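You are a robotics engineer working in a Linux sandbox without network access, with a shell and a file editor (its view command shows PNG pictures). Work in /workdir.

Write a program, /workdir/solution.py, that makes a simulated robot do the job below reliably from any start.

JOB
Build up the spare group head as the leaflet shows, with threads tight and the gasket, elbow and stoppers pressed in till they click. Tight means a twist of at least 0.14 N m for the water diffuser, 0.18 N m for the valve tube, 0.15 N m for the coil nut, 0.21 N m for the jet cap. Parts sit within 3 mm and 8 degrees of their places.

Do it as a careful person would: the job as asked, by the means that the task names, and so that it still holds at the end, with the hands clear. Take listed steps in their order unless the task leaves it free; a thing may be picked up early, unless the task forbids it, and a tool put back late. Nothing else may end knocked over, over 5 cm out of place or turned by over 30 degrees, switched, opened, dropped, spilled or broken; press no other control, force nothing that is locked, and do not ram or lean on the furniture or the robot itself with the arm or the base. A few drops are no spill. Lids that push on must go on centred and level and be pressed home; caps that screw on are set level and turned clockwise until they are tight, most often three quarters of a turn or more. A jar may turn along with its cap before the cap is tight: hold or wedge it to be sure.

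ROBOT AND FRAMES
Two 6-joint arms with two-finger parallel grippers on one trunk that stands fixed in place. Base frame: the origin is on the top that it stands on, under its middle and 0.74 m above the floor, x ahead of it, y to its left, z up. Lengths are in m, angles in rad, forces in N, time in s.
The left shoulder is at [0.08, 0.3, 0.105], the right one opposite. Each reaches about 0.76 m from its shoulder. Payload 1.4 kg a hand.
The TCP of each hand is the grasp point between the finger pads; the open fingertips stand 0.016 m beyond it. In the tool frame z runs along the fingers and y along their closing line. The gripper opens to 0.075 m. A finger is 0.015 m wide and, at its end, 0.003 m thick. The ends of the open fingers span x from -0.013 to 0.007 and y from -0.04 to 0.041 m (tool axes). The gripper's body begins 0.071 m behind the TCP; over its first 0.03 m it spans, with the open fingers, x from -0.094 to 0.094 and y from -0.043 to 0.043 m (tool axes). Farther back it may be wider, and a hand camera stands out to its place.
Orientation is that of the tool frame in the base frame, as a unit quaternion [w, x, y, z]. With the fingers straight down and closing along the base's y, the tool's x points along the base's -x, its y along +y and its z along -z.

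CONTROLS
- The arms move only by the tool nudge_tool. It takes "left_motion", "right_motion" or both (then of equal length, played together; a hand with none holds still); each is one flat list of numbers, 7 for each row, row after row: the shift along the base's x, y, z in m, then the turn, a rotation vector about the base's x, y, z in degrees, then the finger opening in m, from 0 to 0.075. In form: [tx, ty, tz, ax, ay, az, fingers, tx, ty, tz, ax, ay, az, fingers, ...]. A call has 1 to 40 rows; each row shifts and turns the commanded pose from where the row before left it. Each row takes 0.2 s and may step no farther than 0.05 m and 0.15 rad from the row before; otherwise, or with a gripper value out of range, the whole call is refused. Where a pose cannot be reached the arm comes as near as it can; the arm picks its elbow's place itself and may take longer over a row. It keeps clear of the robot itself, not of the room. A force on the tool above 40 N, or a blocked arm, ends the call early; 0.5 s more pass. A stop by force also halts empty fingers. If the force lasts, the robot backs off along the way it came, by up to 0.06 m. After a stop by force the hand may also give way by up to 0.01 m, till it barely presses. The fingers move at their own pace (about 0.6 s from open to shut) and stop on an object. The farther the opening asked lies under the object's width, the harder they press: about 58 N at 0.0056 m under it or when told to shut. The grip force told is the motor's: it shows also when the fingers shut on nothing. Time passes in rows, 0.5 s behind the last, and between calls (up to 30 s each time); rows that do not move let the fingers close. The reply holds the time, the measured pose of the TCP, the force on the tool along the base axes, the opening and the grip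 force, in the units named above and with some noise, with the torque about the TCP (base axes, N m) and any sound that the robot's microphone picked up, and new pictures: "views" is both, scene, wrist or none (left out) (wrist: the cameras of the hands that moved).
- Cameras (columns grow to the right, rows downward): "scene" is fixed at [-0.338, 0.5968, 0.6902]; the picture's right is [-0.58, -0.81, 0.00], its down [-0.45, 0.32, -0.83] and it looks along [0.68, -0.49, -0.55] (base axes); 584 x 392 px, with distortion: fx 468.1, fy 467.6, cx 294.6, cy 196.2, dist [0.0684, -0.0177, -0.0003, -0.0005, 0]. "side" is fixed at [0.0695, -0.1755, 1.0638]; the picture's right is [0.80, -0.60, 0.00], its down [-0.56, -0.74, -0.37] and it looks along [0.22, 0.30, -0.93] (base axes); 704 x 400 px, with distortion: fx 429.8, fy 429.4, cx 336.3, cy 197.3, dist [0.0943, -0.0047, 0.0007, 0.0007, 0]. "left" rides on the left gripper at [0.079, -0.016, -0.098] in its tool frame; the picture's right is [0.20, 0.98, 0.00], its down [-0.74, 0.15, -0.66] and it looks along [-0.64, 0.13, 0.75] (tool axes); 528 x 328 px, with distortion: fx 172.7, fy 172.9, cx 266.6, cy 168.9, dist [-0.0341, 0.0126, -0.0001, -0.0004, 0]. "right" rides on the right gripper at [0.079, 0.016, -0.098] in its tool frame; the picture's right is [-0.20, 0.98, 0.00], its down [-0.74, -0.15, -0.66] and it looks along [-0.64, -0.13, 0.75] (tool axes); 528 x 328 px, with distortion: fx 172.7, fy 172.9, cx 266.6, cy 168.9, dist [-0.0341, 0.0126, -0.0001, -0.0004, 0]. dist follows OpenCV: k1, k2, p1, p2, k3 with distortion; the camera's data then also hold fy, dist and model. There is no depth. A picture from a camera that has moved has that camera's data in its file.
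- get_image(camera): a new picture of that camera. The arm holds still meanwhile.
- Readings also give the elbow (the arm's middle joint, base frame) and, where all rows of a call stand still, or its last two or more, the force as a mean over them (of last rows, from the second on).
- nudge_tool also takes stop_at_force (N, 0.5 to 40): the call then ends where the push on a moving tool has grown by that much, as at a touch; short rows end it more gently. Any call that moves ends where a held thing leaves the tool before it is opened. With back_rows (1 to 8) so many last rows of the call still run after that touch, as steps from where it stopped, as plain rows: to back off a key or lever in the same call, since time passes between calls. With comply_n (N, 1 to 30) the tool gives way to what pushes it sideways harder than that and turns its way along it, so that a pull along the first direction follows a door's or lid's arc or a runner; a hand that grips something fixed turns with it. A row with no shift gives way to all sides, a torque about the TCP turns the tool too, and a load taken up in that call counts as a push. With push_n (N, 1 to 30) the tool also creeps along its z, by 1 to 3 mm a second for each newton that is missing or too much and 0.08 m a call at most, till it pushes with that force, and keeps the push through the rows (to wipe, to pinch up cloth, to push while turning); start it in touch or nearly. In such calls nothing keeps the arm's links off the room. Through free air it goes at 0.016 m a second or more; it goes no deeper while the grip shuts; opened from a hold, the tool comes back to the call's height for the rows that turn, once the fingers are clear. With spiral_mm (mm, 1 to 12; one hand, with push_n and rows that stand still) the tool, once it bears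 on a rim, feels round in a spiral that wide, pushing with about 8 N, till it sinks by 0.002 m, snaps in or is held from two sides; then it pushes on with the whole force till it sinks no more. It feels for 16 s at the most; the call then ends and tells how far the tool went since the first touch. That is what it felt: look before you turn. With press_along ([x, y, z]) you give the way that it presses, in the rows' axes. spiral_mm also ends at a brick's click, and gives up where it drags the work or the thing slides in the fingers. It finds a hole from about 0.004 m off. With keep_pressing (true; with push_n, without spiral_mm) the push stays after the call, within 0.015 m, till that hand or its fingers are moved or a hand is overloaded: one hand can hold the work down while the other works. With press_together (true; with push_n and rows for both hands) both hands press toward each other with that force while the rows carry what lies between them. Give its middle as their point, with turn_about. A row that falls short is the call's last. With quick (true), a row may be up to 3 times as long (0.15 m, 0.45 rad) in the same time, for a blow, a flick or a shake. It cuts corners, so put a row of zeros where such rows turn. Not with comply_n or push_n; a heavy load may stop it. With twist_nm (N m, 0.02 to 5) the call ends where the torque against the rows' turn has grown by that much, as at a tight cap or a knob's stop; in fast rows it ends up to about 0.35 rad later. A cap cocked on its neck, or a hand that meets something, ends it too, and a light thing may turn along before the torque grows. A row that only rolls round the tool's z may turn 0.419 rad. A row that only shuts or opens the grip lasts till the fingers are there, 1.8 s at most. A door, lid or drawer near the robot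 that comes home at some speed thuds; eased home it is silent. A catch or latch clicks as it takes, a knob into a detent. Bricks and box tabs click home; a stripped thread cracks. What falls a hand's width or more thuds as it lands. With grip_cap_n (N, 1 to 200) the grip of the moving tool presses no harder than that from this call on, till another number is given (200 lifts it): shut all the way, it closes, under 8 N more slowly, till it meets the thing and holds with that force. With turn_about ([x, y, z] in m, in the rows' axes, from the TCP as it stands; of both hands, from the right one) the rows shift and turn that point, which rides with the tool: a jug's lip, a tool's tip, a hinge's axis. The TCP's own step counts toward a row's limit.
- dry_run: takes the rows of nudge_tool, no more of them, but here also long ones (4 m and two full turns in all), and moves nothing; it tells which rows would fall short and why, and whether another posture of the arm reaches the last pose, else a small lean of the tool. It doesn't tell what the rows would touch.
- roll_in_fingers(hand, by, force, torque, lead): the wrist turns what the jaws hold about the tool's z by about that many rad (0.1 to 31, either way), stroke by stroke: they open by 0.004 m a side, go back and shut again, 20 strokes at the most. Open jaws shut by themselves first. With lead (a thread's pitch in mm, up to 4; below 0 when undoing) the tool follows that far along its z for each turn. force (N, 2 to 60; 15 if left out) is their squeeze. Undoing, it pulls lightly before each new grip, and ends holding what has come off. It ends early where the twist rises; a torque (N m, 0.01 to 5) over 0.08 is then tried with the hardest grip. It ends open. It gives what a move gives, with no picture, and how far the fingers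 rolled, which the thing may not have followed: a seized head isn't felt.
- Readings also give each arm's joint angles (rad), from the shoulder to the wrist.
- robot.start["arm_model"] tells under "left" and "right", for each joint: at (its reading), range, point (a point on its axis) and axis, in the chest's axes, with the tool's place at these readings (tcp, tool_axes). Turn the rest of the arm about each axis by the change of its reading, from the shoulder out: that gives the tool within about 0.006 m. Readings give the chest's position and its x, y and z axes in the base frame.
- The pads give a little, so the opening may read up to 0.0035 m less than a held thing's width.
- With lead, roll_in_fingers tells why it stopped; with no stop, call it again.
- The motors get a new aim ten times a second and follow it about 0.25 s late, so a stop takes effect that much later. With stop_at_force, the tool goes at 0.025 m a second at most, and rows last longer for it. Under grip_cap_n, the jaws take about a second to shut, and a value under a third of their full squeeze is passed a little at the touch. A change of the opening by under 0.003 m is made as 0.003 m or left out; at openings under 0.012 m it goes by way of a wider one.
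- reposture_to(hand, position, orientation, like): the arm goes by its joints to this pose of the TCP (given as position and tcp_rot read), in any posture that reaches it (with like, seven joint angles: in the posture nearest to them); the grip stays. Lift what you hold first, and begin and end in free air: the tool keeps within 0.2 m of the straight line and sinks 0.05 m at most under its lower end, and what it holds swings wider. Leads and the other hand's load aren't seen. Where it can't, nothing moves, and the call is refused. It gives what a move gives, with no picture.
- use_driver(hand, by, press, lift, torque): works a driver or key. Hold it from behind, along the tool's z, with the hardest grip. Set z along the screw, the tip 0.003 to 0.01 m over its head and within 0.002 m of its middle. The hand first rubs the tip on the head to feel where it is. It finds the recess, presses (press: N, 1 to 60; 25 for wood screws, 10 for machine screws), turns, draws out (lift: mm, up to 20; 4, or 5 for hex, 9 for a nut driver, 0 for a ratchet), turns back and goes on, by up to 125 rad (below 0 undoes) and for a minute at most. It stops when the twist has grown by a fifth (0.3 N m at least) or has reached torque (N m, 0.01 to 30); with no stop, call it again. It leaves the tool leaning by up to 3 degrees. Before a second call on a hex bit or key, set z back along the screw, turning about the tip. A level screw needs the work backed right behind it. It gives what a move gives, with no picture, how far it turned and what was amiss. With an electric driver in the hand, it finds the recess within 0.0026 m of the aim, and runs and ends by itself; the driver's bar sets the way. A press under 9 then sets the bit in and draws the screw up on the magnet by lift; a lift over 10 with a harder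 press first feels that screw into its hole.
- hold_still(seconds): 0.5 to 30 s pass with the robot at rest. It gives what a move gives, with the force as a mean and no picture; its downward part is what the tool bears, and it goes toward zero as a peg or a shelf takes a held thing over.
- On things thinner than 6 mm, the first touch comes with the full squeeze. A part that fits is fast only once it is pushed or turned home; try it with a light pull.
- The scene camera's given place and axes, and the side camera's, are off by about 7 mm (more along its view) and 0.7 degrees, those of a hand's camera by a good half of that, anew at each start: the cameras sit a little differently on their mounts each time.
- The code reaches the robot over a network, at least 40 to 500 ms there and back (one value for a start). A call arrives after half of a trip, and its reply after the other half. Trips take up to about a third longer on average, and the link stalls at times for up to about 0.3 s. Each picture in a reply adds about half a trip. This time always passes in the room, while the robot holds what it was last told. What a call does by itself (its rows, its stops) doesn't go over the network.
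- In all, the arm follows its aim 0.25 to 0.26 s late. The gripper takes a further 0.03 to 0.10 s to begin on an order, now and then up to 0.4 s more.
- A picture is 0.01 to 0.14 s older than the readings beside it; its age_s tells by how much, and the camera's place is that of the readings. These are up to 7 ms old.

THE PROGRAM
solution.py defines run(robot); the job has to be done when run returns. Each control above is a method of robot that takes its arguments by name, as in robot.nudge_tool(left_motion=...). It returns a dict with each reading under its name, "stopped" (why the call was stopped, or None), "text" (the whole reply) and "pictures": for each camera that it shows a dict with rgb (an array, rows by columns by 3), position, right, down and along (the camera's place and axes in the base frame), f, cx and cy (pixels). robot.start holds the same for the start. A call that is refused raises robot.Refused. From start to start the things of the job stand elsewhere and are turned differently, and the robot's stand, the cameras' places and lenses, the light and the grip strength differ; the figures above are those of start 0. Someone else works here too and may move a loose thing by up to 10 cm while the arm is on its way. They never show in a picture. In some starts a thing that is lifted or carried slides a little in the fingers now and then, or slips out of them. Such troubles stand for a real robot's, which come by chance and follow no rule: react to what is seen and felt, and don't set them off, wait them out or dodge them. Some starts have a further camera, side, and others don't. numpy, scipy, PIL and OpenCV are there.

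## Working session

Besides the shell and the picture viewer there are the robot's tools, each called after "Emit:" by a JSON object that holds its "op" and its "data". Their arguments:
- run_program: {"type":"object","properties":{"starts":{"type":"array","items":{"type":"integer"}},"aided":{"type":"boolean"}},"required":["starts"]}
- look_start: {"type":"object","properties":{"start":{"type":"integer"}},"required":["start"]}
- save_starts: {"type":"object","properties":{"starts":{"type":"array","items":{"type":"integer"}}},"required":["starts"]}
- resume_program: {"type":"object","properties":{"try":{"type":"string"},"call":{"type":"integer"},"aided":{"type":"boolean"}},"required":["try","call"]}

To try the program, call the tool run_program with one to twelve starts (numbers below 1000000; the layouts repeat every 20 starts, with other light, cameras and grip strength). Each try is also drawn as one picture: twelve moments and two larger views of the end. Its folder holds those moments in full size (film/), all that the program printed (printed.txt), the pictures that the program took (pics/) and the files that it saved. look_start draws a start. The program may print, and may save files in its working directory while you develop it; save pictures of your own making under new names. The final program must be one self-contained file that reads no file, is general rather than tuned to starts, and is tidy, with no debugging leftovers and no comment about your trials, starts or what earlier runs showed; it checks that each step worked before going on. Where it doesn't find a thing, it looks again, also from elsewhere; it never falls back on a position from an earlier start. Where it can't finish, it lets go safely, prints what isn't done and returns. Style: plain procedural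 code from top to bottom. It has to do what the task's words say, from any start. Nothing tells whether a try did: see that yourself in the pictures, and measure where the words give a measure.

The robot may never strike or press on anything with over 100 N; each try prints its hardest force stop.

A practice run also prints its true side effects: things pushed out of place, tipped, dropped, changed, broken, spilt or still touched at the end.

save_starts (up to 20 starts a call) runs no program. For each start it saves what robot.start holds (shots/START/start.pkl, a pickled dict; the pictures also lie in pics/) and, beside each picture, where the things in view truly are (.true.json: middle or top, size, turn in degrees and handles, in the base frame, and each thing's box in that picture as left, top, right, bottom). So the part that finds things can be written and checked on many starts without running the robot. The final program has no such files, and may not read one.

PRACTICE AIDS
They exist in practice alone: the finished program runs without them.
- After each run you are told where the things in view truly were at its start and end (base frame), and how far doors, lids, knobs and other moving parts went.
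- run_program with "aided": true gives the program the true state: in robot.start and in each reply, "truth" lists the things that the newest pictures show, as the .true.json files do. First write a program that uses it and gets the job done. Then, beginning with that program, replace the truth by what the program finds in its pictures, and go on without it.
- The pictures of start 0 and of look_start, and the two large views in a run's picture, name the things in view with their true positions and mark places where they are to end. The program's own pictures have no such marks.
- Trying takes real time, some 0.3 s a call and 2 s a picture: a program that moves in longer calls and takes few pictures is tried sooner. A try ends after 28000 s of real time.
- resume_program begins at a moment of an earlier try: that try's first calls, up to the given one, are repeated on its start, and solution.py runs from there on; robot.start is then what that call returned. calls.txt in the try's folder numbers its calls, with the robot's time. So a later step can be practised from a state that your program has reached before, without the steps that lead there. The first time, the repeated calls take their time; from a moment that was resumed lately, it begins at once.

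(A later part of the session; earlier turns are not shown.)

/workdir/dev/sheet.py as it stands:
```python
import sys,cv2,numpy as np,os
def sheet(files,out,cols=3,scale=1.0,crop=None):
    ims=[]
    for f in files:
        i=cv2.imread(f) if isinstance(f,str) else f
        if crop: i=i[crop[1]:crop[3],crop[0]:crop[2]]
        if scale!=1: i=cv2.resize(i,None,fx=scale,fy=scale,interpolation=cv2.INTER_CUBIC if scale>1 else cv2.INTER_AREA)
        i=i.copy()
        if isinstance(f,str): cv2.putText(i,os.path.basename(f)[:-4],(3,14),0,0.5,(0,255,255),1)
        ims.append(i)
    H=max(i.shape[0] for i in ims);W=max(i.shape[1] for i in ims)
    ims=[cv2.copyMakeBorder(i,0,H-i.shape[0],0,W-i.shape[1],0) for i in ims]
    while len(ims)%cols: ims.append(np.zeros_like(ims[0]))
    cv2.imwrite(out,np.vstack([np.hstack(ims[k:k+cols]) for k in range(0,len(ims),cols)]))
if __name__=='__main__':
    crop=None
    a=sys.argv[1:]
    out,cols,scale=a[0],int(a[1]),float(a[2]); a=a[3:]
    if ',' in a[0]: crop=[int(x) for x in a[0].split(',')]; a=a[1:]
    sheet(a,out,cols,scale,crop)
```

```bash
cd /workdir; ls; ls dev dev/src; wc -l dev/src/*.py dev/tools.py; cat dev/src/a_geometry.py dev/src/b_things.py
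```

```text
dev
pics
runs
shots
solution.py
start0
dev:
__pycache__
ba.py
ba3.pkl
bigba.py
both.sh
build.py
cal.py
crops.py
devlib.py
fing.pkl
fing.py
fing2.py
kin.py
lg.py
m1.py
m2.pkl
m2.py
m3.py
m4.py
m5.pkl
m5.py
n.sh
s.sh
sheet.py
src
src_old1
t1.py
t10.py
t11.py
t12.py
t13.py
t14.py
t15.py
t16.py
t17.py
t18.py
t19.py
t2.py
t20.py
t21.py
t22.py
t23.py
t24.py
t25.py
t26.py
t27.py
t3.py
t4.py
t5.py
t6.py
t7.py
t8.py
t9.py
tools.py
vis.py

dev/src:
a_geometry.py
b_things.py
c_arms.py
d_pictures.py
e_room.py
f_survey.py
f_tracing.py
g_handling.py
h_job.py
  171 dev/src/a_geometry.py
   83 dev/src/b_things.py
  183 dev/src/c_arms.py
  284 dev/src/d_pictures.py
  146 dev/src/e_room.py
  171 dev/src/f_survey.py
  198 dev/src/f_tracing.py
  351 dev/src/g_handling.py
   77 dev/src/h_job.py
  141 dev/tools.py
 1805 total
"""Builds up the spare group head with two arms.

Lengths are in mm and angles in degrees, except in twists (mm, rad) and in the
calls to the robot. Poses are 4 x 4 matrices.
"""
import itertools
from types import SimpleNamespace

import cv2
import numpy as np
from numpy.linalg import inv, norm
from scipy.spatial.transform import Rotation

job = SimpleNamespace()


class Trouble(Exception):
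    """A step did not work."""


# ---------------------------------------------------------------- geometry

def rotation(vector):
    return cv2.Rodrigues(np.array(vector, float))[0]


def frame(axes, place):
    pose = np.eye(4)
    pose[:3, :3], pose[:3, 3] = axes, place
    return pose


def at(x=0, y=0, z=0, yaw=0):
    return frame(rotation([0, 0, np.radians(yaw)]), [x, y, z])


def twist(six):
    return frame(rotation(six[3:]), six[:3])


def untwist(pose):
    return np.r_[pose[:3, 3], Rotation.from_matrix(pose[:3, :3]).as_rotvec()]


def carry_twist(pose):
    """The matrix that takes a twist in the pose's frame to the outer frame."""
    axes = pose[:3, :3]
    return np.block([[axes, np.cross(pose[:3, 3], axes.T).T], [np.zeros((3, 3)), axes]])


def moved(pose, points):
    return np.asarray(points, float) @ pose[:3, :3].T + pose[:3, 3]


def wrap(angle, period=360):
    return (angle + period / 2) % period - period / 2


def bearing(vector):
    return np.degrees(np.arctan2(vector[1], vector[0]))


def yaw_of(pose):
    return bearing(pose[:2, 1]) - 90


def tilt_of(pose):
    return np.degrees(np.arccos(np.clip(pose[2, 2], -1, 1)))


def posture(place, heading, lean=0):
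    """A tool pose: fingers down, camera looking along heading, tips leaning that way."""
    return at(*place, heading) @ twist([0, 0, 0, 0, np.radians(180 - lean), 0])


def spread(*sigmas):
    """The covariance of a twist, from standard deviations in mm and degrees."""
    return np.diag(np.r_[sigmas[:3], np.radians(sigmas[3:])] ** 2)


def grid(*axes):
    return np.array(list(itertools.product(*axes)), float)


# ---------------------------------------------------------------- solids
# A shape is a list of upright solids. "edges" names those that are looked for
# in pictures: top, bottom, sides and the rim of the hole.

def disc(radius, low, high, edges="tbs", hole=0, x=0, y=0):
    return SimpleNamespace(middle=np.array([x, y], float), radius=radius, corners=None,
                           low=low, high=high, edges=edges, hole=hole)


def prism(corners, low, high, edges="tbs", hole=0):
    corners = np.array(corners, float)
    middle = corners.mean(0)
    return SimpleNamespace(middle=middle, radius=norm(corners - middle, axis=1).max(), corners=corners,
                           low=low, high=high, edges=edges, hole=hole)


def box(x0, x1, y0, y1, low, high, edges="tbs", hole=0):
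    return prism([[x0, y0], [x1, y0], [x1, y1], [x0, y1]], low, high, edges, hole)


def hexagon(flats, low, high, edges="tbs"):
    angle = np.radians(30 + 60 * np.arange(6))
    return prism(flats / 3 ** 0.5 * np.c_[np.cos(angle), np.sin(angle)], low, high, edges)


def circle(middle, radius, z, step):
    """Points on a level circle, each with its direction along the circle."""
    angle = np.linspace(0, 2 * np.pi, max(8, round(2 * np.pi * radius / step)), endpoint=False)
    cos, sin = np.cos(angle), np.sin(angle)
    return np.c_[middle[0] + radius * cos, middle[1] + radius * sin, z + 0 * cos, -sin, cos, 0 * cos]


def line(start, end, step):
    start, span = np.array(start, float), np.subtract(end, start)
    count = max(1, round(norm(span) / step))
    share = (np.arange(count)[:, None] + 0.5) / count
    return np.c_[start + share * span, np.tile(span / norm(span), (count, 1))]


def solid_edges(solid, eye, step):
    pieces, corners = [], solid.corners
    for letter, z in (("t", solid.high), ("b", solid.low)):
        if letter in solid.edges and corners is None:
            pieces.append(circle(solid.middle, solid.radius, z, step))
        elif letter in solid.edges:
            pieces += [line([*a, z], [*b, z], step) for a, b in zip(np.roll(corners, 1, 0), corners)]
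    if "s" in solid.edges:
        if corners is None:
            away = eye[:2] - solid.middle
            angle = np.radians(bearing(away)) + np.array([1, -1]) * np.arccos(min(1, solid.radius / norm(away)))
            corners = solid.middle + solid.radius * np.c_[np.cos(angle), np.sin(angle)]
        pieces += [line([*corner, solid.low], [*corner, solid.high], step) for corner in corners]
    if "h" in solid.edges:
        pieces.append(circle(solid.middle, solid.hole, solid.high, step))
    return pieces


def round_span(start, rays, radius):
    square, lead = (rays ** 2).sum(1) + 1e-12, rays @ start
    room = lead ** 2 - square * (start @ start - radius ** 2)
    root = np.sqrt(np.maximum(room, 0))
    return np.where(room > 0, (-lead - root) / square, np.inf), np.where(room > 0, (root - lead) / square, -np.inf)


def hidden(shape, eye, points, grow=-0.2):
    """Which of the points the shape hides from the eye."""
    rays = points - eye + 1e-9
    result = np.zeros(len(points), bool)
    for solid in shape:
        low, high = (solid.low - grow - eye[2]) / rays[:, 2], (solid.high + grow - eye[2]) / rays[:, 2]
        enter, leave = np.maximum(np.minimum(low, high), 0), np.maximum(low, high)
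        if solid.corners is None:
            first, last = round_span(eye[:2] - solid.middle, rays[:, :2], solid.radius + grow)
        else:
            sides = solid.corners - np.roll(solid.corners, 1, 0)
            normals = np.c_[sides[:, 1], -sides[:, 0]] / norm(sides, axis=1)[:, None]
            speed = rays[:, :2] @ normals.T + 1e-12
            meet = (((solid.corners - eye[:2]) * normals).sum(1) + grow) / speed
            first, last = np.where(speed < 0, meet, -np.inf).max(1), np.where(speed > 0, meet, np.inf).min(1)
        enter, leave = np.maximum(enter, first), np.minimum(leave, last)
        if solid.hole:
            first, last = round_span(eye[:2] - solid.middle, rays[:, :2], solid.hole - grow)
            enter = np.where((first <= enter) & (enter < last), last, enter)
        result |= (enter < leave) & (enter < 1)
    return result


# ---------------------------------------------------------------- the things

FINGER_EDGES = [([6.81, 3.54, 8.71], [7.24, 7.61, -15.58]), ([7.24, 7.61, -15.58], [7.25, 22.5, -51.9]),
                ([-6.63, -0.51, 7.3], [-46.63, 2.01, -36.04])]
FINGER_HULLS = [[[7, 0, 10], [7, 3.3, 10], [0, 0, 15], [-7, -0.5, 7.4], [-7, 3, 7.4], [7, 7.6, -16], [7, 0, -16]],
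                [[7, 0, -16], [7, 7.6, -16], [-7, -0.5, 7.4], [-7, 3, 7.4], [7, 27, -62], [7, 28, -75], [7, 0, -75],
                 [-47, 1, -36], [-89, 2, -67], [-59, 24, -67]]]
GRIPPER_HULL = grid([-93, 9], [-62, 62], [-65, -145])
TIP = 16


def rounded_box(half_x, half_y, corner):
    angles = np.radians([0, 45, 90])
    quarter = np.c_[half_x - corner + corner * np.cos(angles), half_y - corner + corner * np.sin(angles)]
    return np.vstack([quarter, quarter[::-1] * [-1, 1], -quarter, quarter[::-1] * [1, -1]])


BOWL, VALVE, JET, BLOCK = -72.3, 7.7, 64.2, 109.8
FLOOR = 6
ROBOT = [disc(55, 0, 500, "", 0, 10), disc(48, 0, 160, "", 0, 60, 300), disc(48, 0, 160, "", 0, 60, -300)]
PARKED = [disc(95, 0, 400, "")]
TRAY, TAPER = [prism(rounded_box(95.5, 116.1, 10), 0, 15, "")], 4.5
HEAD = [box(-125, 125, -58, 58, 0, 8.7), disc(45.7, 41, 47.5, "tsh", 37, BOWL), disc(44, 9, 41, "", 0, BOWL),
        box(-30, 96.6, -20, 20, 9, 40, ""), box(96.6, 122.8, -48.5, 48.5, 9, 43.9, "t"),
        disc(5.5, 43.8, 43.9, "t", 0, BLOCK, 32.5), disc(5.5, 43.8, 43.9, "t", 0, BLOCK, -32.5),
        disc(25.1, 41, 44.4, "t", 0, BOWL), disc(3.5, 44.4, 54.3, "ts", 0, BOWL),
        disc(13.8, 40, 48.3, "tbs", 0, VALVE), disc(8.3, 48.3, 56, "tsh", 6.5, VALVE),
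        disc(14.8, 40, 48.3, "tbs", 0, JET), disc(10.1, 48.3, 54, "tsh", 9.1, JET)]
SHAPES = {
    "water diffuser": [disc(14.6, 0, 12, "tbsh", 4.4)],
    "shower cup": [disc(27.8, 1.5, 20, "ts"), disc(30, 0, 1.5, "b")],
    "blue gasket": [disc(36.5, 0, 8, "tbh", 29)],
    "flow jet": [hexagon(10.3, 8, 22), disc(3.9, 0, 8, "bs")],
    "jet strainer": [disc(7.8, 0, 22)],
    "copper ring": [disc(14.9, 0, 2, "tbh", 11.7)],
    "jet cap": [hexagon(29.2, 0, 22, "bs"), disc(12.8, 22, 26.2, "t")],
    "valve seal": [disc(14.1, 0, 3, "tbh", 9.9)],
    "valve plunger": [disc(5.4, 0, 28)],
    "valve tube": [hexagon(25.4, 0, 10), disc(7.9, 10, 44.3, "ts"), disc(4.9, 44.3, 56, ""), disc(4.1, 56, 69, "ts")],
    "solenoid coil": [box(-17, 17, -17.8, 17.8, 0, 36, "tbsh", 8.3), box(-3, 3, -28.2, -18, 9, 10, "t"),
                      box(4.8, 11.4, -28.2, -18, 19.5, 20.5, "t"), box(-11.4, -4.8, -28.2, -18, 19.5, 20.5, "t")],
    "coil washer": [disc(11.9, 0, 2, "tbh", 5.6)],
    "coil nut": [disc(12.1, 0, 10, "tbsh", 5.3)],
    "drain elbow": [disc(7, 9, 20.8, "ts"), disc(8.4, 0, 9, "bs"), box(-2.8, 2.8, 7, 22, 14.5, 17.5, "t")],
    "red stopper": [disc(8.4, 7, 20), disc(4.7, 0, 7, "bs")]}
PLAIN, BRASS = (-0.11, 0.07), (-0.23, -0.42)
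TINTS = {"water diffuser": BRASS, "flow jet": BRASS, "valve tube": BRASS, "coil nut": BRASS,
         "blue gasket": (0.2, 0.37), "copper ring": (-0.35, -0.08), "red stopper": (-0.74, 0.03), "jet cap": (-0.17, 0)}
PEG_TOP = 18
THREAD = 3.75


def step(name, x, y, z, entry, slack, width, hold, depth, turn=0, squeeze=40, keyed=False, torque=0, press=None,
         aside=0, drop=0):
    """A step of the leaflet. The part ends with its foot at x, y, z on the head. It first meets the head at the
    height entry, and may be let go slack above the height to which the fingers bring it, which is drop above the end.
    The fingers take it where it is width wide, hold above its foot, aside from its axis and depth behind their tips,
    at any heading or at multiples of turn. A click fit is pressed with the fingertips press apart."""
    return SimpleNamespace(name=name, seat=at(x, y, z), entry=entry, slack=slack, width=width, hold=hold, depth=depth,
                           turn=turn, squeeze=squeeze, keyed=keyed, torque=torque, press=press, aside=aside,
                           drop=THREAD if torque else drop)


LEAFLET = [
    step("water diffuser", BOWL, 0, 44.4, 54.5, 2.5, 29.2, 7, 5.5, torque=0.14),
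    step("shower cup", BOWL, 0, 40, 56.5, 2.5, 56, 13, 7, squeeze=9),
    step("blue gasket", BOWL, 0, 41, 60, 2.5, 7.5, 6.5, 2.5, squeeze=9, press=62, aside=32.8, drop=15.5),
    step("flow jet", JET, 0, 40, 54, 3.5, 10.3, 18.5, 4, turn=60),
    step("jet strainer", JET, 0, 48, 62, 3, 15.6, 17, 5, squeeze=25),
    step("copper ring", JET, 0, 48.3, 70, 3, 29.8, 1, 3.5, squeeze=25),
    step("jet cap", JET, 0, 50.3, 70, 2.5, 29, 13, 9, turn=60, torque=0.21),
    step("valve seal", VALVE, 0, 48.3, 56, 2.2, 28.2, 1.5, 3.5),
    step("valve plunger", VALVE, 0, 48, 56, 3.5, 10.8, 23, 6),
    step("valve tube", VALVE, 0, 51, 76, 2.5, 25, 6, 4.5, turn=60, torque=0.18),
    step("solenoid coil", VALVE, 0, 61, 120, 5, 35, 29, 8, turn=90, keyed=True),
    step("coil washer", VALVE, 0, 97, 120, 5, 23.8, 1, 3.5, drop=3),
    step("coil nut", VALVE, 0, 99, 120, 2.5, 24.2, 6, 4.5, torque=0.15),
    step("drain elbow", VALVE, 0, 109, 120, 5, 14, 14.5, 5, turn=180, keyed=True, press=0),
    step("red stopper", BLOCK, 32.5, 37, 44, 4, 16.8, 15, 6, press=0),
    step("red stopper", BLOCK, -32.5, 37, 44, 4, 16.8, 15, 6, press=0)]
BY_SIZE = [["blue gasket", "shower cup", "solenoid coil"],
           ["valve seal", "water diffuser", "coil washer", "coil nut", "copper ring", "red stopper", "valve tube"],
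           ["jet cap", "jet strainer", "drain elbow"], ["valve plunger", "flow jet"]]
```

```bash
cd /workdir; cat dev/src/c_arms.py dev/src/d_pictures.py
```

```text
# ---------------------------------------------------------------- arms
# job.state holds what is learnt from the pictures, with its covariance in job.doubt. For each arm: the
# errors of the six joint readings, of the base's place and of the tool's length, and a twist of the
# camera on its mount. For the head and each tray: x, y and yaw.

JOINTS = [0, 1, 3, 4, 5, 6]
LEFT_CAMERA = frame(Rotation.from_rotvec([-34.36, -27.96, 74.70], degrees=True).as_matrix(), [79.9, -16.1, -102.4])


def new_hand(name, index):
    model, side = job.reply["arm_model"][name], 1 - 2 * index
    chest = np.array(job.reply["chest position"])
    axes = np.array(model["axis"])[JOINTS]
    tool_axes = Rotation.from_matrix(np.array(model["tool_axes"]).T).as_matrix()
    hand = SimpleNamespace(
        name=name, side=side, zero=np.array(model["at"])[JOINTS], limits=np.array(model["range"])[JOINTS],
        pivots=1000 * (np.array(model["point"])[JOINTS] + chest), axes=axes / norm(axes, axis=1)[:, None],
        home=frame(tool_axes, 1000 * (model["tcp"] + chest)),
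        camera=np.diag([1, side, 1, 1]) @ LEFT_CAMERA @ np.diag([side, 1, 1, 1]),
        errors=slice(16 * index, 16 * index + 10), mount=slice(16 * index + 10, 16 * index + 16), held=None,
        tint=None)
    hand.base = hand.pivots[0, :2]
    centre = hand.pivots[5] + hand.axes[5] * ((hand.pivots[4] - hand.pivots[5]) @ hand.axes[5])
    hand.wrist = moved(inv(hand.home), centre)
    hand.links = norm(np.diff([*hand.pivots[1:4], centre], axis=0), axis=1)
    hand.shape_at_zero = arm_shape(hand, hand.home[None])[0][0]
    hand.aim, hand.width = read_pose(hand), opening(hand)
    return hand


def read_pose(hand):
    turn = Rotation.from_quat(np.roll(job.reply[hand.name + "_tcp_rot"], -1))
    return frame(turn.as_matrix(), 1000 * np.array(job.reply[hand.name + "_position"]))


def read_angles(hand):
    return np.array(job.reply[hand.name + "_joint angles"])[JOINTS]


def opening(hand):
    return 1000 * job.reply[hand.name + "_width"]


def force(hand):
    return np.array(job.reply[hand.name + "_wrist_force"])


def chain(hand, angles):
    """The tool's pose at these joint angles, and each joint's twist."""
    pose, pivots, axes = np.eye(4), [], []
    for pivot, axis, angle in zip(hand.pivots, hand.axes, angles - hand.zero):
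        pivots.append(moved(pose, pivot))
        axes.append(pose[:3, :3] @ axis)
        turn = rotation(axis * angle)
        pose = pose @ frame(turn, pivot - turn @ pivot)
    return pose @ hand.home, np.c_[np.cross(pivots, axes), axes].T


def arm_shape(hand, poses):
    """For tool poses: the six joints' angles in the arm's own terms, and the places of the wrist's two motors."""
    tool_x, tool_z = poses[:, :3, 0], poses[:, :3, 2]
    centre = poses[:, :3, :3] @ hand.wrist + poses[:, :3, 3]
    swing = np.arctan2(centre[:, 1] - hand.base[1], centre[:, 0] - hand.base[0])
    out, up = np.c_[np.cos(swing), np.sin(swing), 0 * swing], np.array([0, 0, 1])
    pitch = np.arctan2((tool_z * out).sum(1), -tool_z[:, 2])
    bend = np.arcsin(np.clip((tool_z * np.cross(up, out)).sum(1), -1, 1))
    ahead = out * np.cos(pitch)[:, None] + up * np.sin(pitch)[:, None]
    roll = np.arctan2((np.cross(ahead, -tool_x) * tool_z).sum(1), -(ahead * tool_x).sum(1))
    elbow_end = centre + hand.links[2] * (up * np.cos(pitch)[:, None] - out * np.sin(pitch)[:, None])
    reach = ((elbow_end - [*hand.base, 0]) * out).sum(1) - norm(hand.pivots[1, :2] - hand.base)
    rise = elbow_end[:, 2] - hand.pivots[1, 2]
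    upper, fore, chord = hand.links[0], hand.links[1], np.hypot(reach, rise)
    lift = np.arctan2(rise, reach) + np.arccos(np.clip((upper ** 2 + chord ** 2 - fore ** 2) / (2 * upper * chord), -1, 1))
    fold = np.arccos(np.clip((chord ** 2 - upper ** 2 - fore ** 2) / (2 * upper * fore), -1, 1))
    angles = np.c_[swing * hand.axes[0, 2], -lift, fold, lift - fold - pitch, bend * hand.axes[4, 0],
                   -roll * hand.axes[5, 2]]
    return angles, np.stack([elbow_end, centre + 40 * ahead], 1)


def solve_arm(hand, goals):
    """The joint readings at which the tool truly has these poses."""
    errors = job.state[hand.errors]
    angles = arm_shape(hand, at(*-errors[6:9]) @ np.reshape(goals, (-1, 4, 4)) @ at(z=-errors[9]))[0]
    return angles - hand.shape_at_zero + hand.zero - errors[:6]


def reach_margin(hand, goals):
    """How many degrees the tightest joint stays from its limit."""
    angles = solve_arm(hand, goals)
    return np.degrees(np.minimum(angles - hand.limits[:, 0], hand.limits[:, 1] - angles).min(1))


def true_pose(hand, pose, angles):
    errors = job.state[hand.errors]
    bent = chain(hand, angles + errors[:6])[0] @ inv(chain(hand, angles)[0])
    return at(*errors[6:9]) @ bent @ pose @ at(z=errors[9])


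def where(hand):
    return true_pose(hand, read_pose(hand), read_angles(hand))


def as_read(hand, goal):
    """What the readings will say when the tool truly has this pose."""
    errors, angles = job.state[hand.errors], solve_arm(hand, goal)[0]
    bent = chain(hand, angles + errors[:6])[0] @ inv(chain(hand, angles)[0])
    return inv(bent) @ at(*-errors[6:9]) @ goal @ at(z=-errors[9])


# ---------------------------------------------------------------- motion

def command(control, **arguments):
    reply = getattr(job.robot, control)(**arguments)
    job.reply = {**job.reply, **reply}
    job.clicks += "snap" in reply["text"] or "click" in reply["text"]
    return reply


def steps(hand, start, goal, pace, roll=8):
    """Poses along a straight line; the wrist rolls the way that its joint allows."""
    radials = [bearing(pose[:2, 3] - hand.base) for pose in (start, goal)]
    first, last = (radial + wrap(yaw_of(pose) - radial) for radial, pose in zip(radials, (start, goal)))
    level = at(yaw=-first) @ start
    tilt = untwist(inv(level) @ at(yaw=-last) @ goal) * [0, 0, 0, 1, 1, 1]
    shift = goal[:3, 3] - start[:3, 3]
    if norm(shift) > 4 or norm(tilt) > 0.05 or tilt_of(start) < 174:
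        roll = min(8, pace / 2)
    count = int(max(norm(shift) / pace, (abs(last - first) + np.degrees(norm(tilt))) / roll)) + 1
    return [frame((at(yaw=first + share * (last - first)) @ level @ twist(share * tilt))[:3, :3],
                  start[:3, 3] + share * shift) for share in np.arange(1, count + 1) / count]


def play(hand, poses, width=None, rest=0, **options):
    """Leads the commanded pose through these poses, given as they will be read."""
    hand.width = hand.width if width is None else float(np.clip(width, 0, 75))
    poses = list(poses) + [poses[-1] if poses else hand.aim] * rest
    views = options.pop("views", "none")
    for first in range(0, len(poses), 40):
        rows = []
        for pose in poses[first:first + 40]:
            turn = untwist(pose @ inv(hand.aim))[3:]
            rows += [*(pose[:3, 3] - hand.aim[:3, 3]) / 1000, *np.degrees(turn), hand.width / 1000]
            hand.aim = pose
        reply = command("nudge_tool", views=views if first + 40 >= len(poses) else "none",
                        **{hand.name + "_motion": [float(number) for number in rows]}, **options)
        if reply["stopped"] or "out of reach" in reply["text"] or "push_n" in options:
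            hand.aim = read_pose(hand)
            if "left the tool" in reply["text"] or not {"push_n", "stop_at_force", "twist_nm"} & set(options):
                raise Trouble(reply["stopped"] or "the %s arm fell short" % hand.name)
            break
    return reply


def move(hand, *goals, pace=30, roll=8, **options):
    """Goes through these true poses in straight lines."""
    poses = [hand.aim]
    for goal in goals:
        poses += steps(hand, poses[-1], as_read(hand, goal), pace, roll)
    return play(hand, poses[1:], **options)


def corrected(hand, goal):
    """The command, shifted by what the tool still lacks of the goal."""
    now, goal = read_pose(hand), as_read(hand, goal)
    return frame(goal[:3, :3] @ now[:3, :3].T @ hand.aim[:3, :3], hand.aim[:3, 3] + goal[:3, 3] - now[:3, 3])


def correct(hand, goal, pace=10):
    play(hand, steps(hand, hand.aim, corrected(hand, goal), pace))


def settle(hand, goal, within=0.5, tries=4):
    for _ in range(tries):
        miss = untwist(inv(where(hand)) @ goal)
        if norm(miss[:3]) < within and np.degrees(norm(miss[3:])) < 2 * within:
            break
        correct(hand, goal)


def raised(pose, by):
    return at(z=by) @ pose


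# ---------------------------------------------------------------- pictures

def new_view(hand, reply):
    picture = reply["pictures"][hand.name]
    view = SimpleNamespace(
        hand=hand, pose=read_pose(hand), angles=read_angles(hand), width=opening(hand),
        focal=np.array([picture["f"], picture["fy"]]), centre=np.array([picture["cx"], picture["cy"]]),
        lens=np.array(picture["dist"]), image=(255 * (picture["rgb"] / 255) ** 0.7).astype("f4"), blockers=[])
    view.grain = grain_of(view.image)
    aim_view(view)
    return view


def place_view(view):
    view.mount = view.hand.camera @ twist(job.state[view.hand.mount])
    view.tool = true_pose(view.hand, view.pose, view.angles)
    view.camera = view.tool @ view.mount


def aim_view(view):
    """Places the picture's camera by the present calibration, and finds the gripper and the table in it."""
    place_view(view)
    mask = np.zeros(view.image.shape[:2], "u1")
    hulls = [np.add(hull, [0, view.width / 2, 0]) * [1, side, 1] for hull in FINGER_HULLS for side in (1, -1)]
    for hull in hulls + [GRIPPER_HULL]:
        corners = pixels(view, moved(inv(view.mount), hull))
        cv2.fillConvexPoly(mask, cv2.convexHull(np.round(corners).astype("i4")), 1)
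    mask[:2], mask[-2:], mask[:, :2], mask[:, -2:] = 1, 1, 1, 1
    view.free = cv2.dilate(mask, np.ones((3, 3), "u1")) == 0
    if view.hand.tint is not None:
        tint = chroma(cv2.GaussianBlur(view.image, (0, 0), 0.7)) - view.hand.tint
        view.table = (150 * np.clip(1.2 - norm(tint, axis=2) / 0.17, 0, 1)).astype("f4")


def look(hand, *goals, **options):
    return new_view(hand, move(hand, *goals, rest=2, views="wrist", **options))


def grain_of(image):
    """A map of the picture's edges: the direction doubled as a complex number, the size up to one."""
    smooth = cv2.GaussianBlur(image, (0, 0), 0.6)
    across, down = (cv2.Scharr(smooth, cv2.CV_32F, k, 1 - k, scale=1 / 32) for k in (1, 0))
    energy = (across ** 2 + down ** 2).sum(2)
    floor = 9 + 3 * np.median(energy)
    return ((across + 1j * down) ** 2).sum(2) / (cv2.dilate(energy, np.ones((3, 3))) + floor)


def pixels(view, points):
    """Where points, given in the camera's frame, show in the picture."""
    depth = np.maximum(points[..., 2], 1e-3)
    x, y = points[..., 0] / depth, points[..., 1] / depth
    square = np.minimum(x * x + y * y, 6)
    k1, k2, p1, p2, k3 = view.lens
    gain = 1 + square * (k1 + square * (k2 + square * k3))
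    bent = np.stack([x * gain + 2 * p1 * x * y + p2 * (square + 2 * x * x),
                     y * gain + p1 * (square + 2 * y * y) + 2 * p2 * x * y], -1)
    return np.clip(bent * view.focal + view.centre, -3000, 3000)


def project(view, points):
    return pixels(view, moved(inv(view.camera), points))


def sample(image, spots, how=cv2.INTER_LINEAR):
    flat = np.asarray(spots, "f4").reshape(-1, 2)
    rows = np.resize(flat, (len(flat) // 1024 + 1, 1024, 2))
    found = cv2.remap(image, rows, None, how, borderMode=cv2.BORDER_REPLICATE)
    return found.reshape(-1, *image.shape[2:])[:len(flat)].reshape(*spots.shape[:-1], *image.shape[2:])


def nearest(image, spots):
    index = np.clip(spots + 0.5, 0, np.array(image.shape[1::-1]) - 1).astype(int)
    return image[index[..., 1], index[..., 0]]


def outline(view, shape, pose, spacing=2):
    """The shape's edges that the camera can see, as points and directions in the shape's frame."""
    eye = (inv(pose) @ view.camera)[:3, 3]
    step = max(0.8, spacing * norm(eye) / view.focal[0])
    edges = np.vstack([piece for solid in shape for piece in solid_edges(solid, eye, step)])
    return unblocked(view, shape, pose, edges[~hidden(shape, eye, edges[:, :3])])


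def unblocked(view, shape, pose, edges):
    eye = (inv(pose) @ view.camera)[:3, 3]
    for other, other_pose in view.blockers:
        if other is not shape:
            into = inv(other_pose) @ pose
            edges = edges[~hidden(other, moved(into, eye), moved(into, edges[:, :3]), 1)]
    return edges


def trace(view, edges, into_camera):
    """The edge points' pixels and their normals in the picture."""
    points = edges[:, :3] @ np.swapaxes(into_camera[..., :3, :3], -1, -2) + into_camera[..., None, :3, 3]
    spots = pixels(view, points)
    along = pixels(view, points + 0.2 * edges[:, 3:] @ np.swapaxes(into_camera[..., :3, :3], -1, -2)) - spots
    along /= norm(along, axis=-1, keepdims=True) + 1e-9
    return points, spots, along[..., ::-1] * [-1, 1]


def agreement(view, edges, into_camera, free):
    """For each pose, how well the picture's edges agree with these, summed, and how many are in view."""
    _, spots, normals = trace(view, edges, into_camera)
    seen = nearest(free, spots)
    grain = sample(view.grain.view("f4").reshape(*free.shape, 2), spots)
    doubled = normals[..., 0] ** 2 - normals[..., 1] ** 2, 2 * normals[..., 0] * normals[..., 1]
    return (seen * (grain[..., 0] * doubled[0] + grain[..., 1] * doubled[1])).sum(-1), seen.sum(-1)


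def silhouette(view, shape, pose):
    """Where the shape's first solid borders on the table, as the camera sees it: points on the table."""
    eye, solid = (inv(pose) @ view.camera)[:3, 3], shape[0]
    top = eye[:2] + (solid.corners - eye[:2]) * eye[2] / (eye[2] - solid.high)
    foot = solid.corners - np.sign(solid.corners) * (TAPER if shape is TRAY else 0)
    hull = cv2.convexHull(np.vstack([top, foot]).astype("f4"))[:, 0]
    step = 3 * norm(eye) / view.focal[0]
    edges = np.vstack([line([*a, 0], [*b, 0], step) for a, b in zip(np.roll(hull, 1, 0), hull) if norm(a - b) > 2])
    return unblocked(view, shape, pose, edges[~hidden(shape[1:], eye, edges[:, :3], 2)])


def edge_equations(view, image, edges, into_camera, reach, free):
    """Normal equations for a twist of the shape that lays its edges on the nearest ones in the image, and the
    number of edge points that found one. In an image of one channel only edges that rise outward count."""
    points, spots, normals = trace(view, edges, into_camera)
    seen = nearest(free, spots)
    edges, points, spots, normals = edges[seen], points[seen], spots[seen], normals[seen]
    if len(edges) < 3:
        return np.zeros((6, 6)), np.zeros(6), 0, 0
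    offsets = np.arange(-reach - 1, reach + 1.1, 0.5)
    across = spots[:, None] + normals[:, None] * offsets[:, None]
    profile = sum(sample(image, across + k * normals[:, None, ::-1] * [-1, 1], cv2.INTER_CUBIC)
                  for k in (-0.7, 0, 0.7)) / 3
    slope = profile[:, 2:] - profile[:, :-2]
    slope = norm(slope, axis=2) if image.ndim == 3 else np.maximum(slope, 0)
    before, here, after, offsets = slope[:, :-2], slope[:, 1:-1], slope[:, 2:], offsets[2:-2]
    merit = (here > before) * (here >= after) * np.minimum(here, 60) ** 0.5 * np.exp(-(offsets / reach) ** 2)
    best = np.arange(len(edges)), merit.argmax(1)
    bend = np.minimum(before[best] - 2 * here[best] + after[best], -1e-6)
    miss = offsets[best[1]] + np.clip(0.25 * (before[best] - after[best]) / bend, -0.5, 0.5)
    weight = (merit[best] > 0) * np.clip((here[best] - 3) / 20, 0, 1) / (1 + (4 * miss / reach) ** 2) / 0.7 ** 2
    pull = np.stack([((pixels(view, points + 0.1 * axis) - spots) * normals).sum(1) / 0.1
                     for axis in into_camera[:3, :3].T], 1)
    slopes = np.c_[pull, np.cross(edges[:, :3], pull)]
    return slopes.T @ (slopes * weight[:, None]), slopes.T @ (weight * miss), weight.sum() * 0.7 ** 2, len(edges)


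def by_edges(view, shape, pose, reach):
    return edge_equations(view, view.image, outline(view, shape, pose), inv(view.camera) @ pose, reach, view.free)


def by_colour(view, shape, pose, reach):
    return edge_equations(view, view.table, silhouette(view, shape, pose), inv(view.camera) @ pose, reach, view.free)


def fit(views, shape, guess, doubt, reaches=(3, 2, 2, 1.5, 1.5), start=None, method=by_edges):
    """Lays a shape on the pictures. Returns its pose, the covariance and how well the edges agree."""
    pose, belief = guess if start is None else start, inv(doubt)
    for reach in reaches:
        square, pull = belief.copy(), -belief @ untwist(inv(guess) @ pose)
        for view in views:
            more = method(view, shape, pose, reach)
            square, pull = square + more[0], pull + more[1]
        pose = pose @ twist(np.linalg.solve(square, pull))
    if method is by_edges:
        total, count = np.ravel(scores(views, shape, pose, [pose]))
    else:
        total, count = more[2:]
    return SimpleNamespace(pose=pose, doubt=inv(square), total=total, count=count, match=total / (count + 10))


def scores(views, shape, typical, poses, spacing=2):
    """The agreement and the count of edge points for many poses that look much like the typical one."""
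    total, count = np.zeros(len(poses)), np.zeros(len(poses))
    for view in views:
        edges = outline(view, shape, typical, spacing)
        for first in range(0, len(poses) * (len(edges) > 0), 500):
            more = agreement(view, edges, inv(view.camera) @ np.array(poses[first:first + 500]), view.free)
            total[first:first + 500] += more[0]
            count[first:first + 500] += more[1]
    return total, count


def seek(views, shape, guess, xs, ys, yaws=(0,), zs=(0,), spacing=2):
    """The best of a grid of poses around the guess."""
    poses = [guess @ at(*offset) for offset in grid(xs, ys, zs, yaws)]
    total, count = scores(views, shape, guess, poses, spacing)
    return poses[np.argmax(total / np.sqrt(count + 10))]


def span(half, step):
    return step * np.arange(-round(half / step), round(half / step) + 1)


# ---------------------------------------------------------------- calibration

BODIES = {"head": slice(32, 35), "left tray": slice(35, 38), "right tray": slice(38, 41)}
JITTER = spread(0.6, 0.6, 0.6, 0.27, 0.27, 0.22)


def start_calibration():
    arm = np.r_[np.radians([1, 1, 1, 1.5, 1.5, 2]), 1.5, 1.5, 2.5, 3, 2.7, 2.7, 4.5, np.radians([0.3] * 3)]
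    job.state, job.doubt = np.zeros(41), np.diag(np.r_[arm, arm, np.ones(9)] ** 2)
    drift = arm * np.r_[[0.03] * 10, np.zeros(6)]
    job.drift = np.diag(np.r_[drift, drift, [0.1, 0.1, 0.0005] * 3] ** 2)


def body_pose(body):
    x, y, yaw = job.state[BODIES[body]]
    return at(x, y, 0, np.degrees(yaw))


def put_body(body, pose, sigma, angle):
    """Sets a body's place afresh, with this doubt in mm and degrees."""
    rows = BODIES[body]
    job.state[rows] = *pose[:2, 3], np.radians(yaw_of(pose))
    job.doubt[rows], job.doubt[:, rows] = 0, 0
    job.doubt[rows, rows] = np.diag([sigma, sigma, np.radians(angle)]) ** 2


def learn(slopes, prior, change, posterior):
    """Takes a fitted twist, whose prior was that of the state plus noise, into the state."""
    gain = job.doubt @ slopes.T @ inv(prior)
    job.state = job.state + gain @ change
    job.doubt = job.doubt - gain @ (prior - posterior) @ gain.T


def finger_edges(hand, width):
    pieces = []
    for side in (1, -1):
        for start, end in FINGER_EDGES[:2 if side == -hand.side and width < 70 else 3]:
            edges = line(np.add(start, [0, width / 2, 0]), np.add(end, [0, width / 2, 0]), 2.5)
            pieces.append(edges * [1, side, 1, 1, side, 1])
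    return np.vstack(pieces)


def calibrate_mount(hand, views):
    """Finds where the camera sits on the gripper, from the outline of the fingers."""
    everywhere = np.ones_like(views[0].free)
    mounts = np.array([hand.camera @ at(*offset) for offset in grid(span(9, 1), span(9, 1), span(14, 2))])
    merit = sum(agreement(view, finger_edges(hand, view.width)[::3], inv(mounts), everywhere)[0] for view in views)
    mount, belief = mounts[merit.argmax()], inv(spread(2.7, 2.7, 4.5, 0.3, 0.3, 0.3))
    for reach in (3, 2, 2, 1.5, 1.5, 1.5):
        square, pull, across = belief.copy(), -belief @ untwist(inv(hand.camera) @ mount), -carry_twist(mount)
        for view in views:
            more = edge_equations(view, view.image, finger_edges(hand, view.width), inv(mount), reach, everywhere)
            square += across.T @ more[0] @ across * 2 / len(views)
            pull += across.T @ more[1] * 2 / len(views)
        mount = mount @ twist(np.linalg.solve(square, pull))
    job.state[hand.mount] = untwist(inv(hand.camera) @ mount)
    job.doubt[hand.mount, hand.mount] = inv(square) + spread(0.2, 0.2, 0.3, 0.02, 0.02, 0.02)


def body_doubt(view, body):
    """How the body's pose, as it appears in the picture, depends on the state, and its covariance besides."""
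    hand, into = view.hand, inv(body_pose(body))
    slopes = np.zeros((6, len(job.state)))
    joints = chain(hand, view.angles + job.state[hand.errors][:6])[1]
    slopes[:, hand.errors] = -carry_twist(into) @ np.c_[joints, np.eye(6, 3), np.r_[view.tool[:3, 2], 0, 0, 0]]
    slopes[:, hand.mount] = -carry_twist(into @ view.camera)
    slopes[:2, BODIES[body]], slopes[5, BODIES[body]] = into[:2, :3] * [1, 1, 0], [0, 0, 1]
    noise = carry_twist(into @ view.tool)
    return slopes, noise @ JITTER @ noise.T


def observe(view, body):
    """Fits a body in one picture and learns from it. Returns the shift from where things near it are believed to be
    to where this camera sees them, or None if the body is not there."""
    job.doubt = job.doubt + job.drift
    place_view(view)
    slopes, noise = body_doubt(view, body)
    prior = slopes @ job.doubt @ slopes.T + 2 * noise
    found = fit([view], body_shape(body), body_pose(body), prior, (8, 5, 3, 2), method=by_colour)
    if body == "head":
        fits = [fit([view], built(), body_pose(body), prior, start=start) for start in (body_pose(body), found.pose)]
        found = max(fits, key=lambda one: one.total)
    change = untwist(inv(body_pose(body)) @ found.pose)
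    OBSERVED(view, body, found, change, change @ inv(prior) @ change)  #dev
    if found.match < 0.2 or change @ inv(prior) @ change > 100:
        return None
    seen = inv(view.camera) @ found.pose
    learn(slopes, prior, change, found.doubt)
    place_view(view)
    return view.camera @ seen @ inv(body_pose(body))
```

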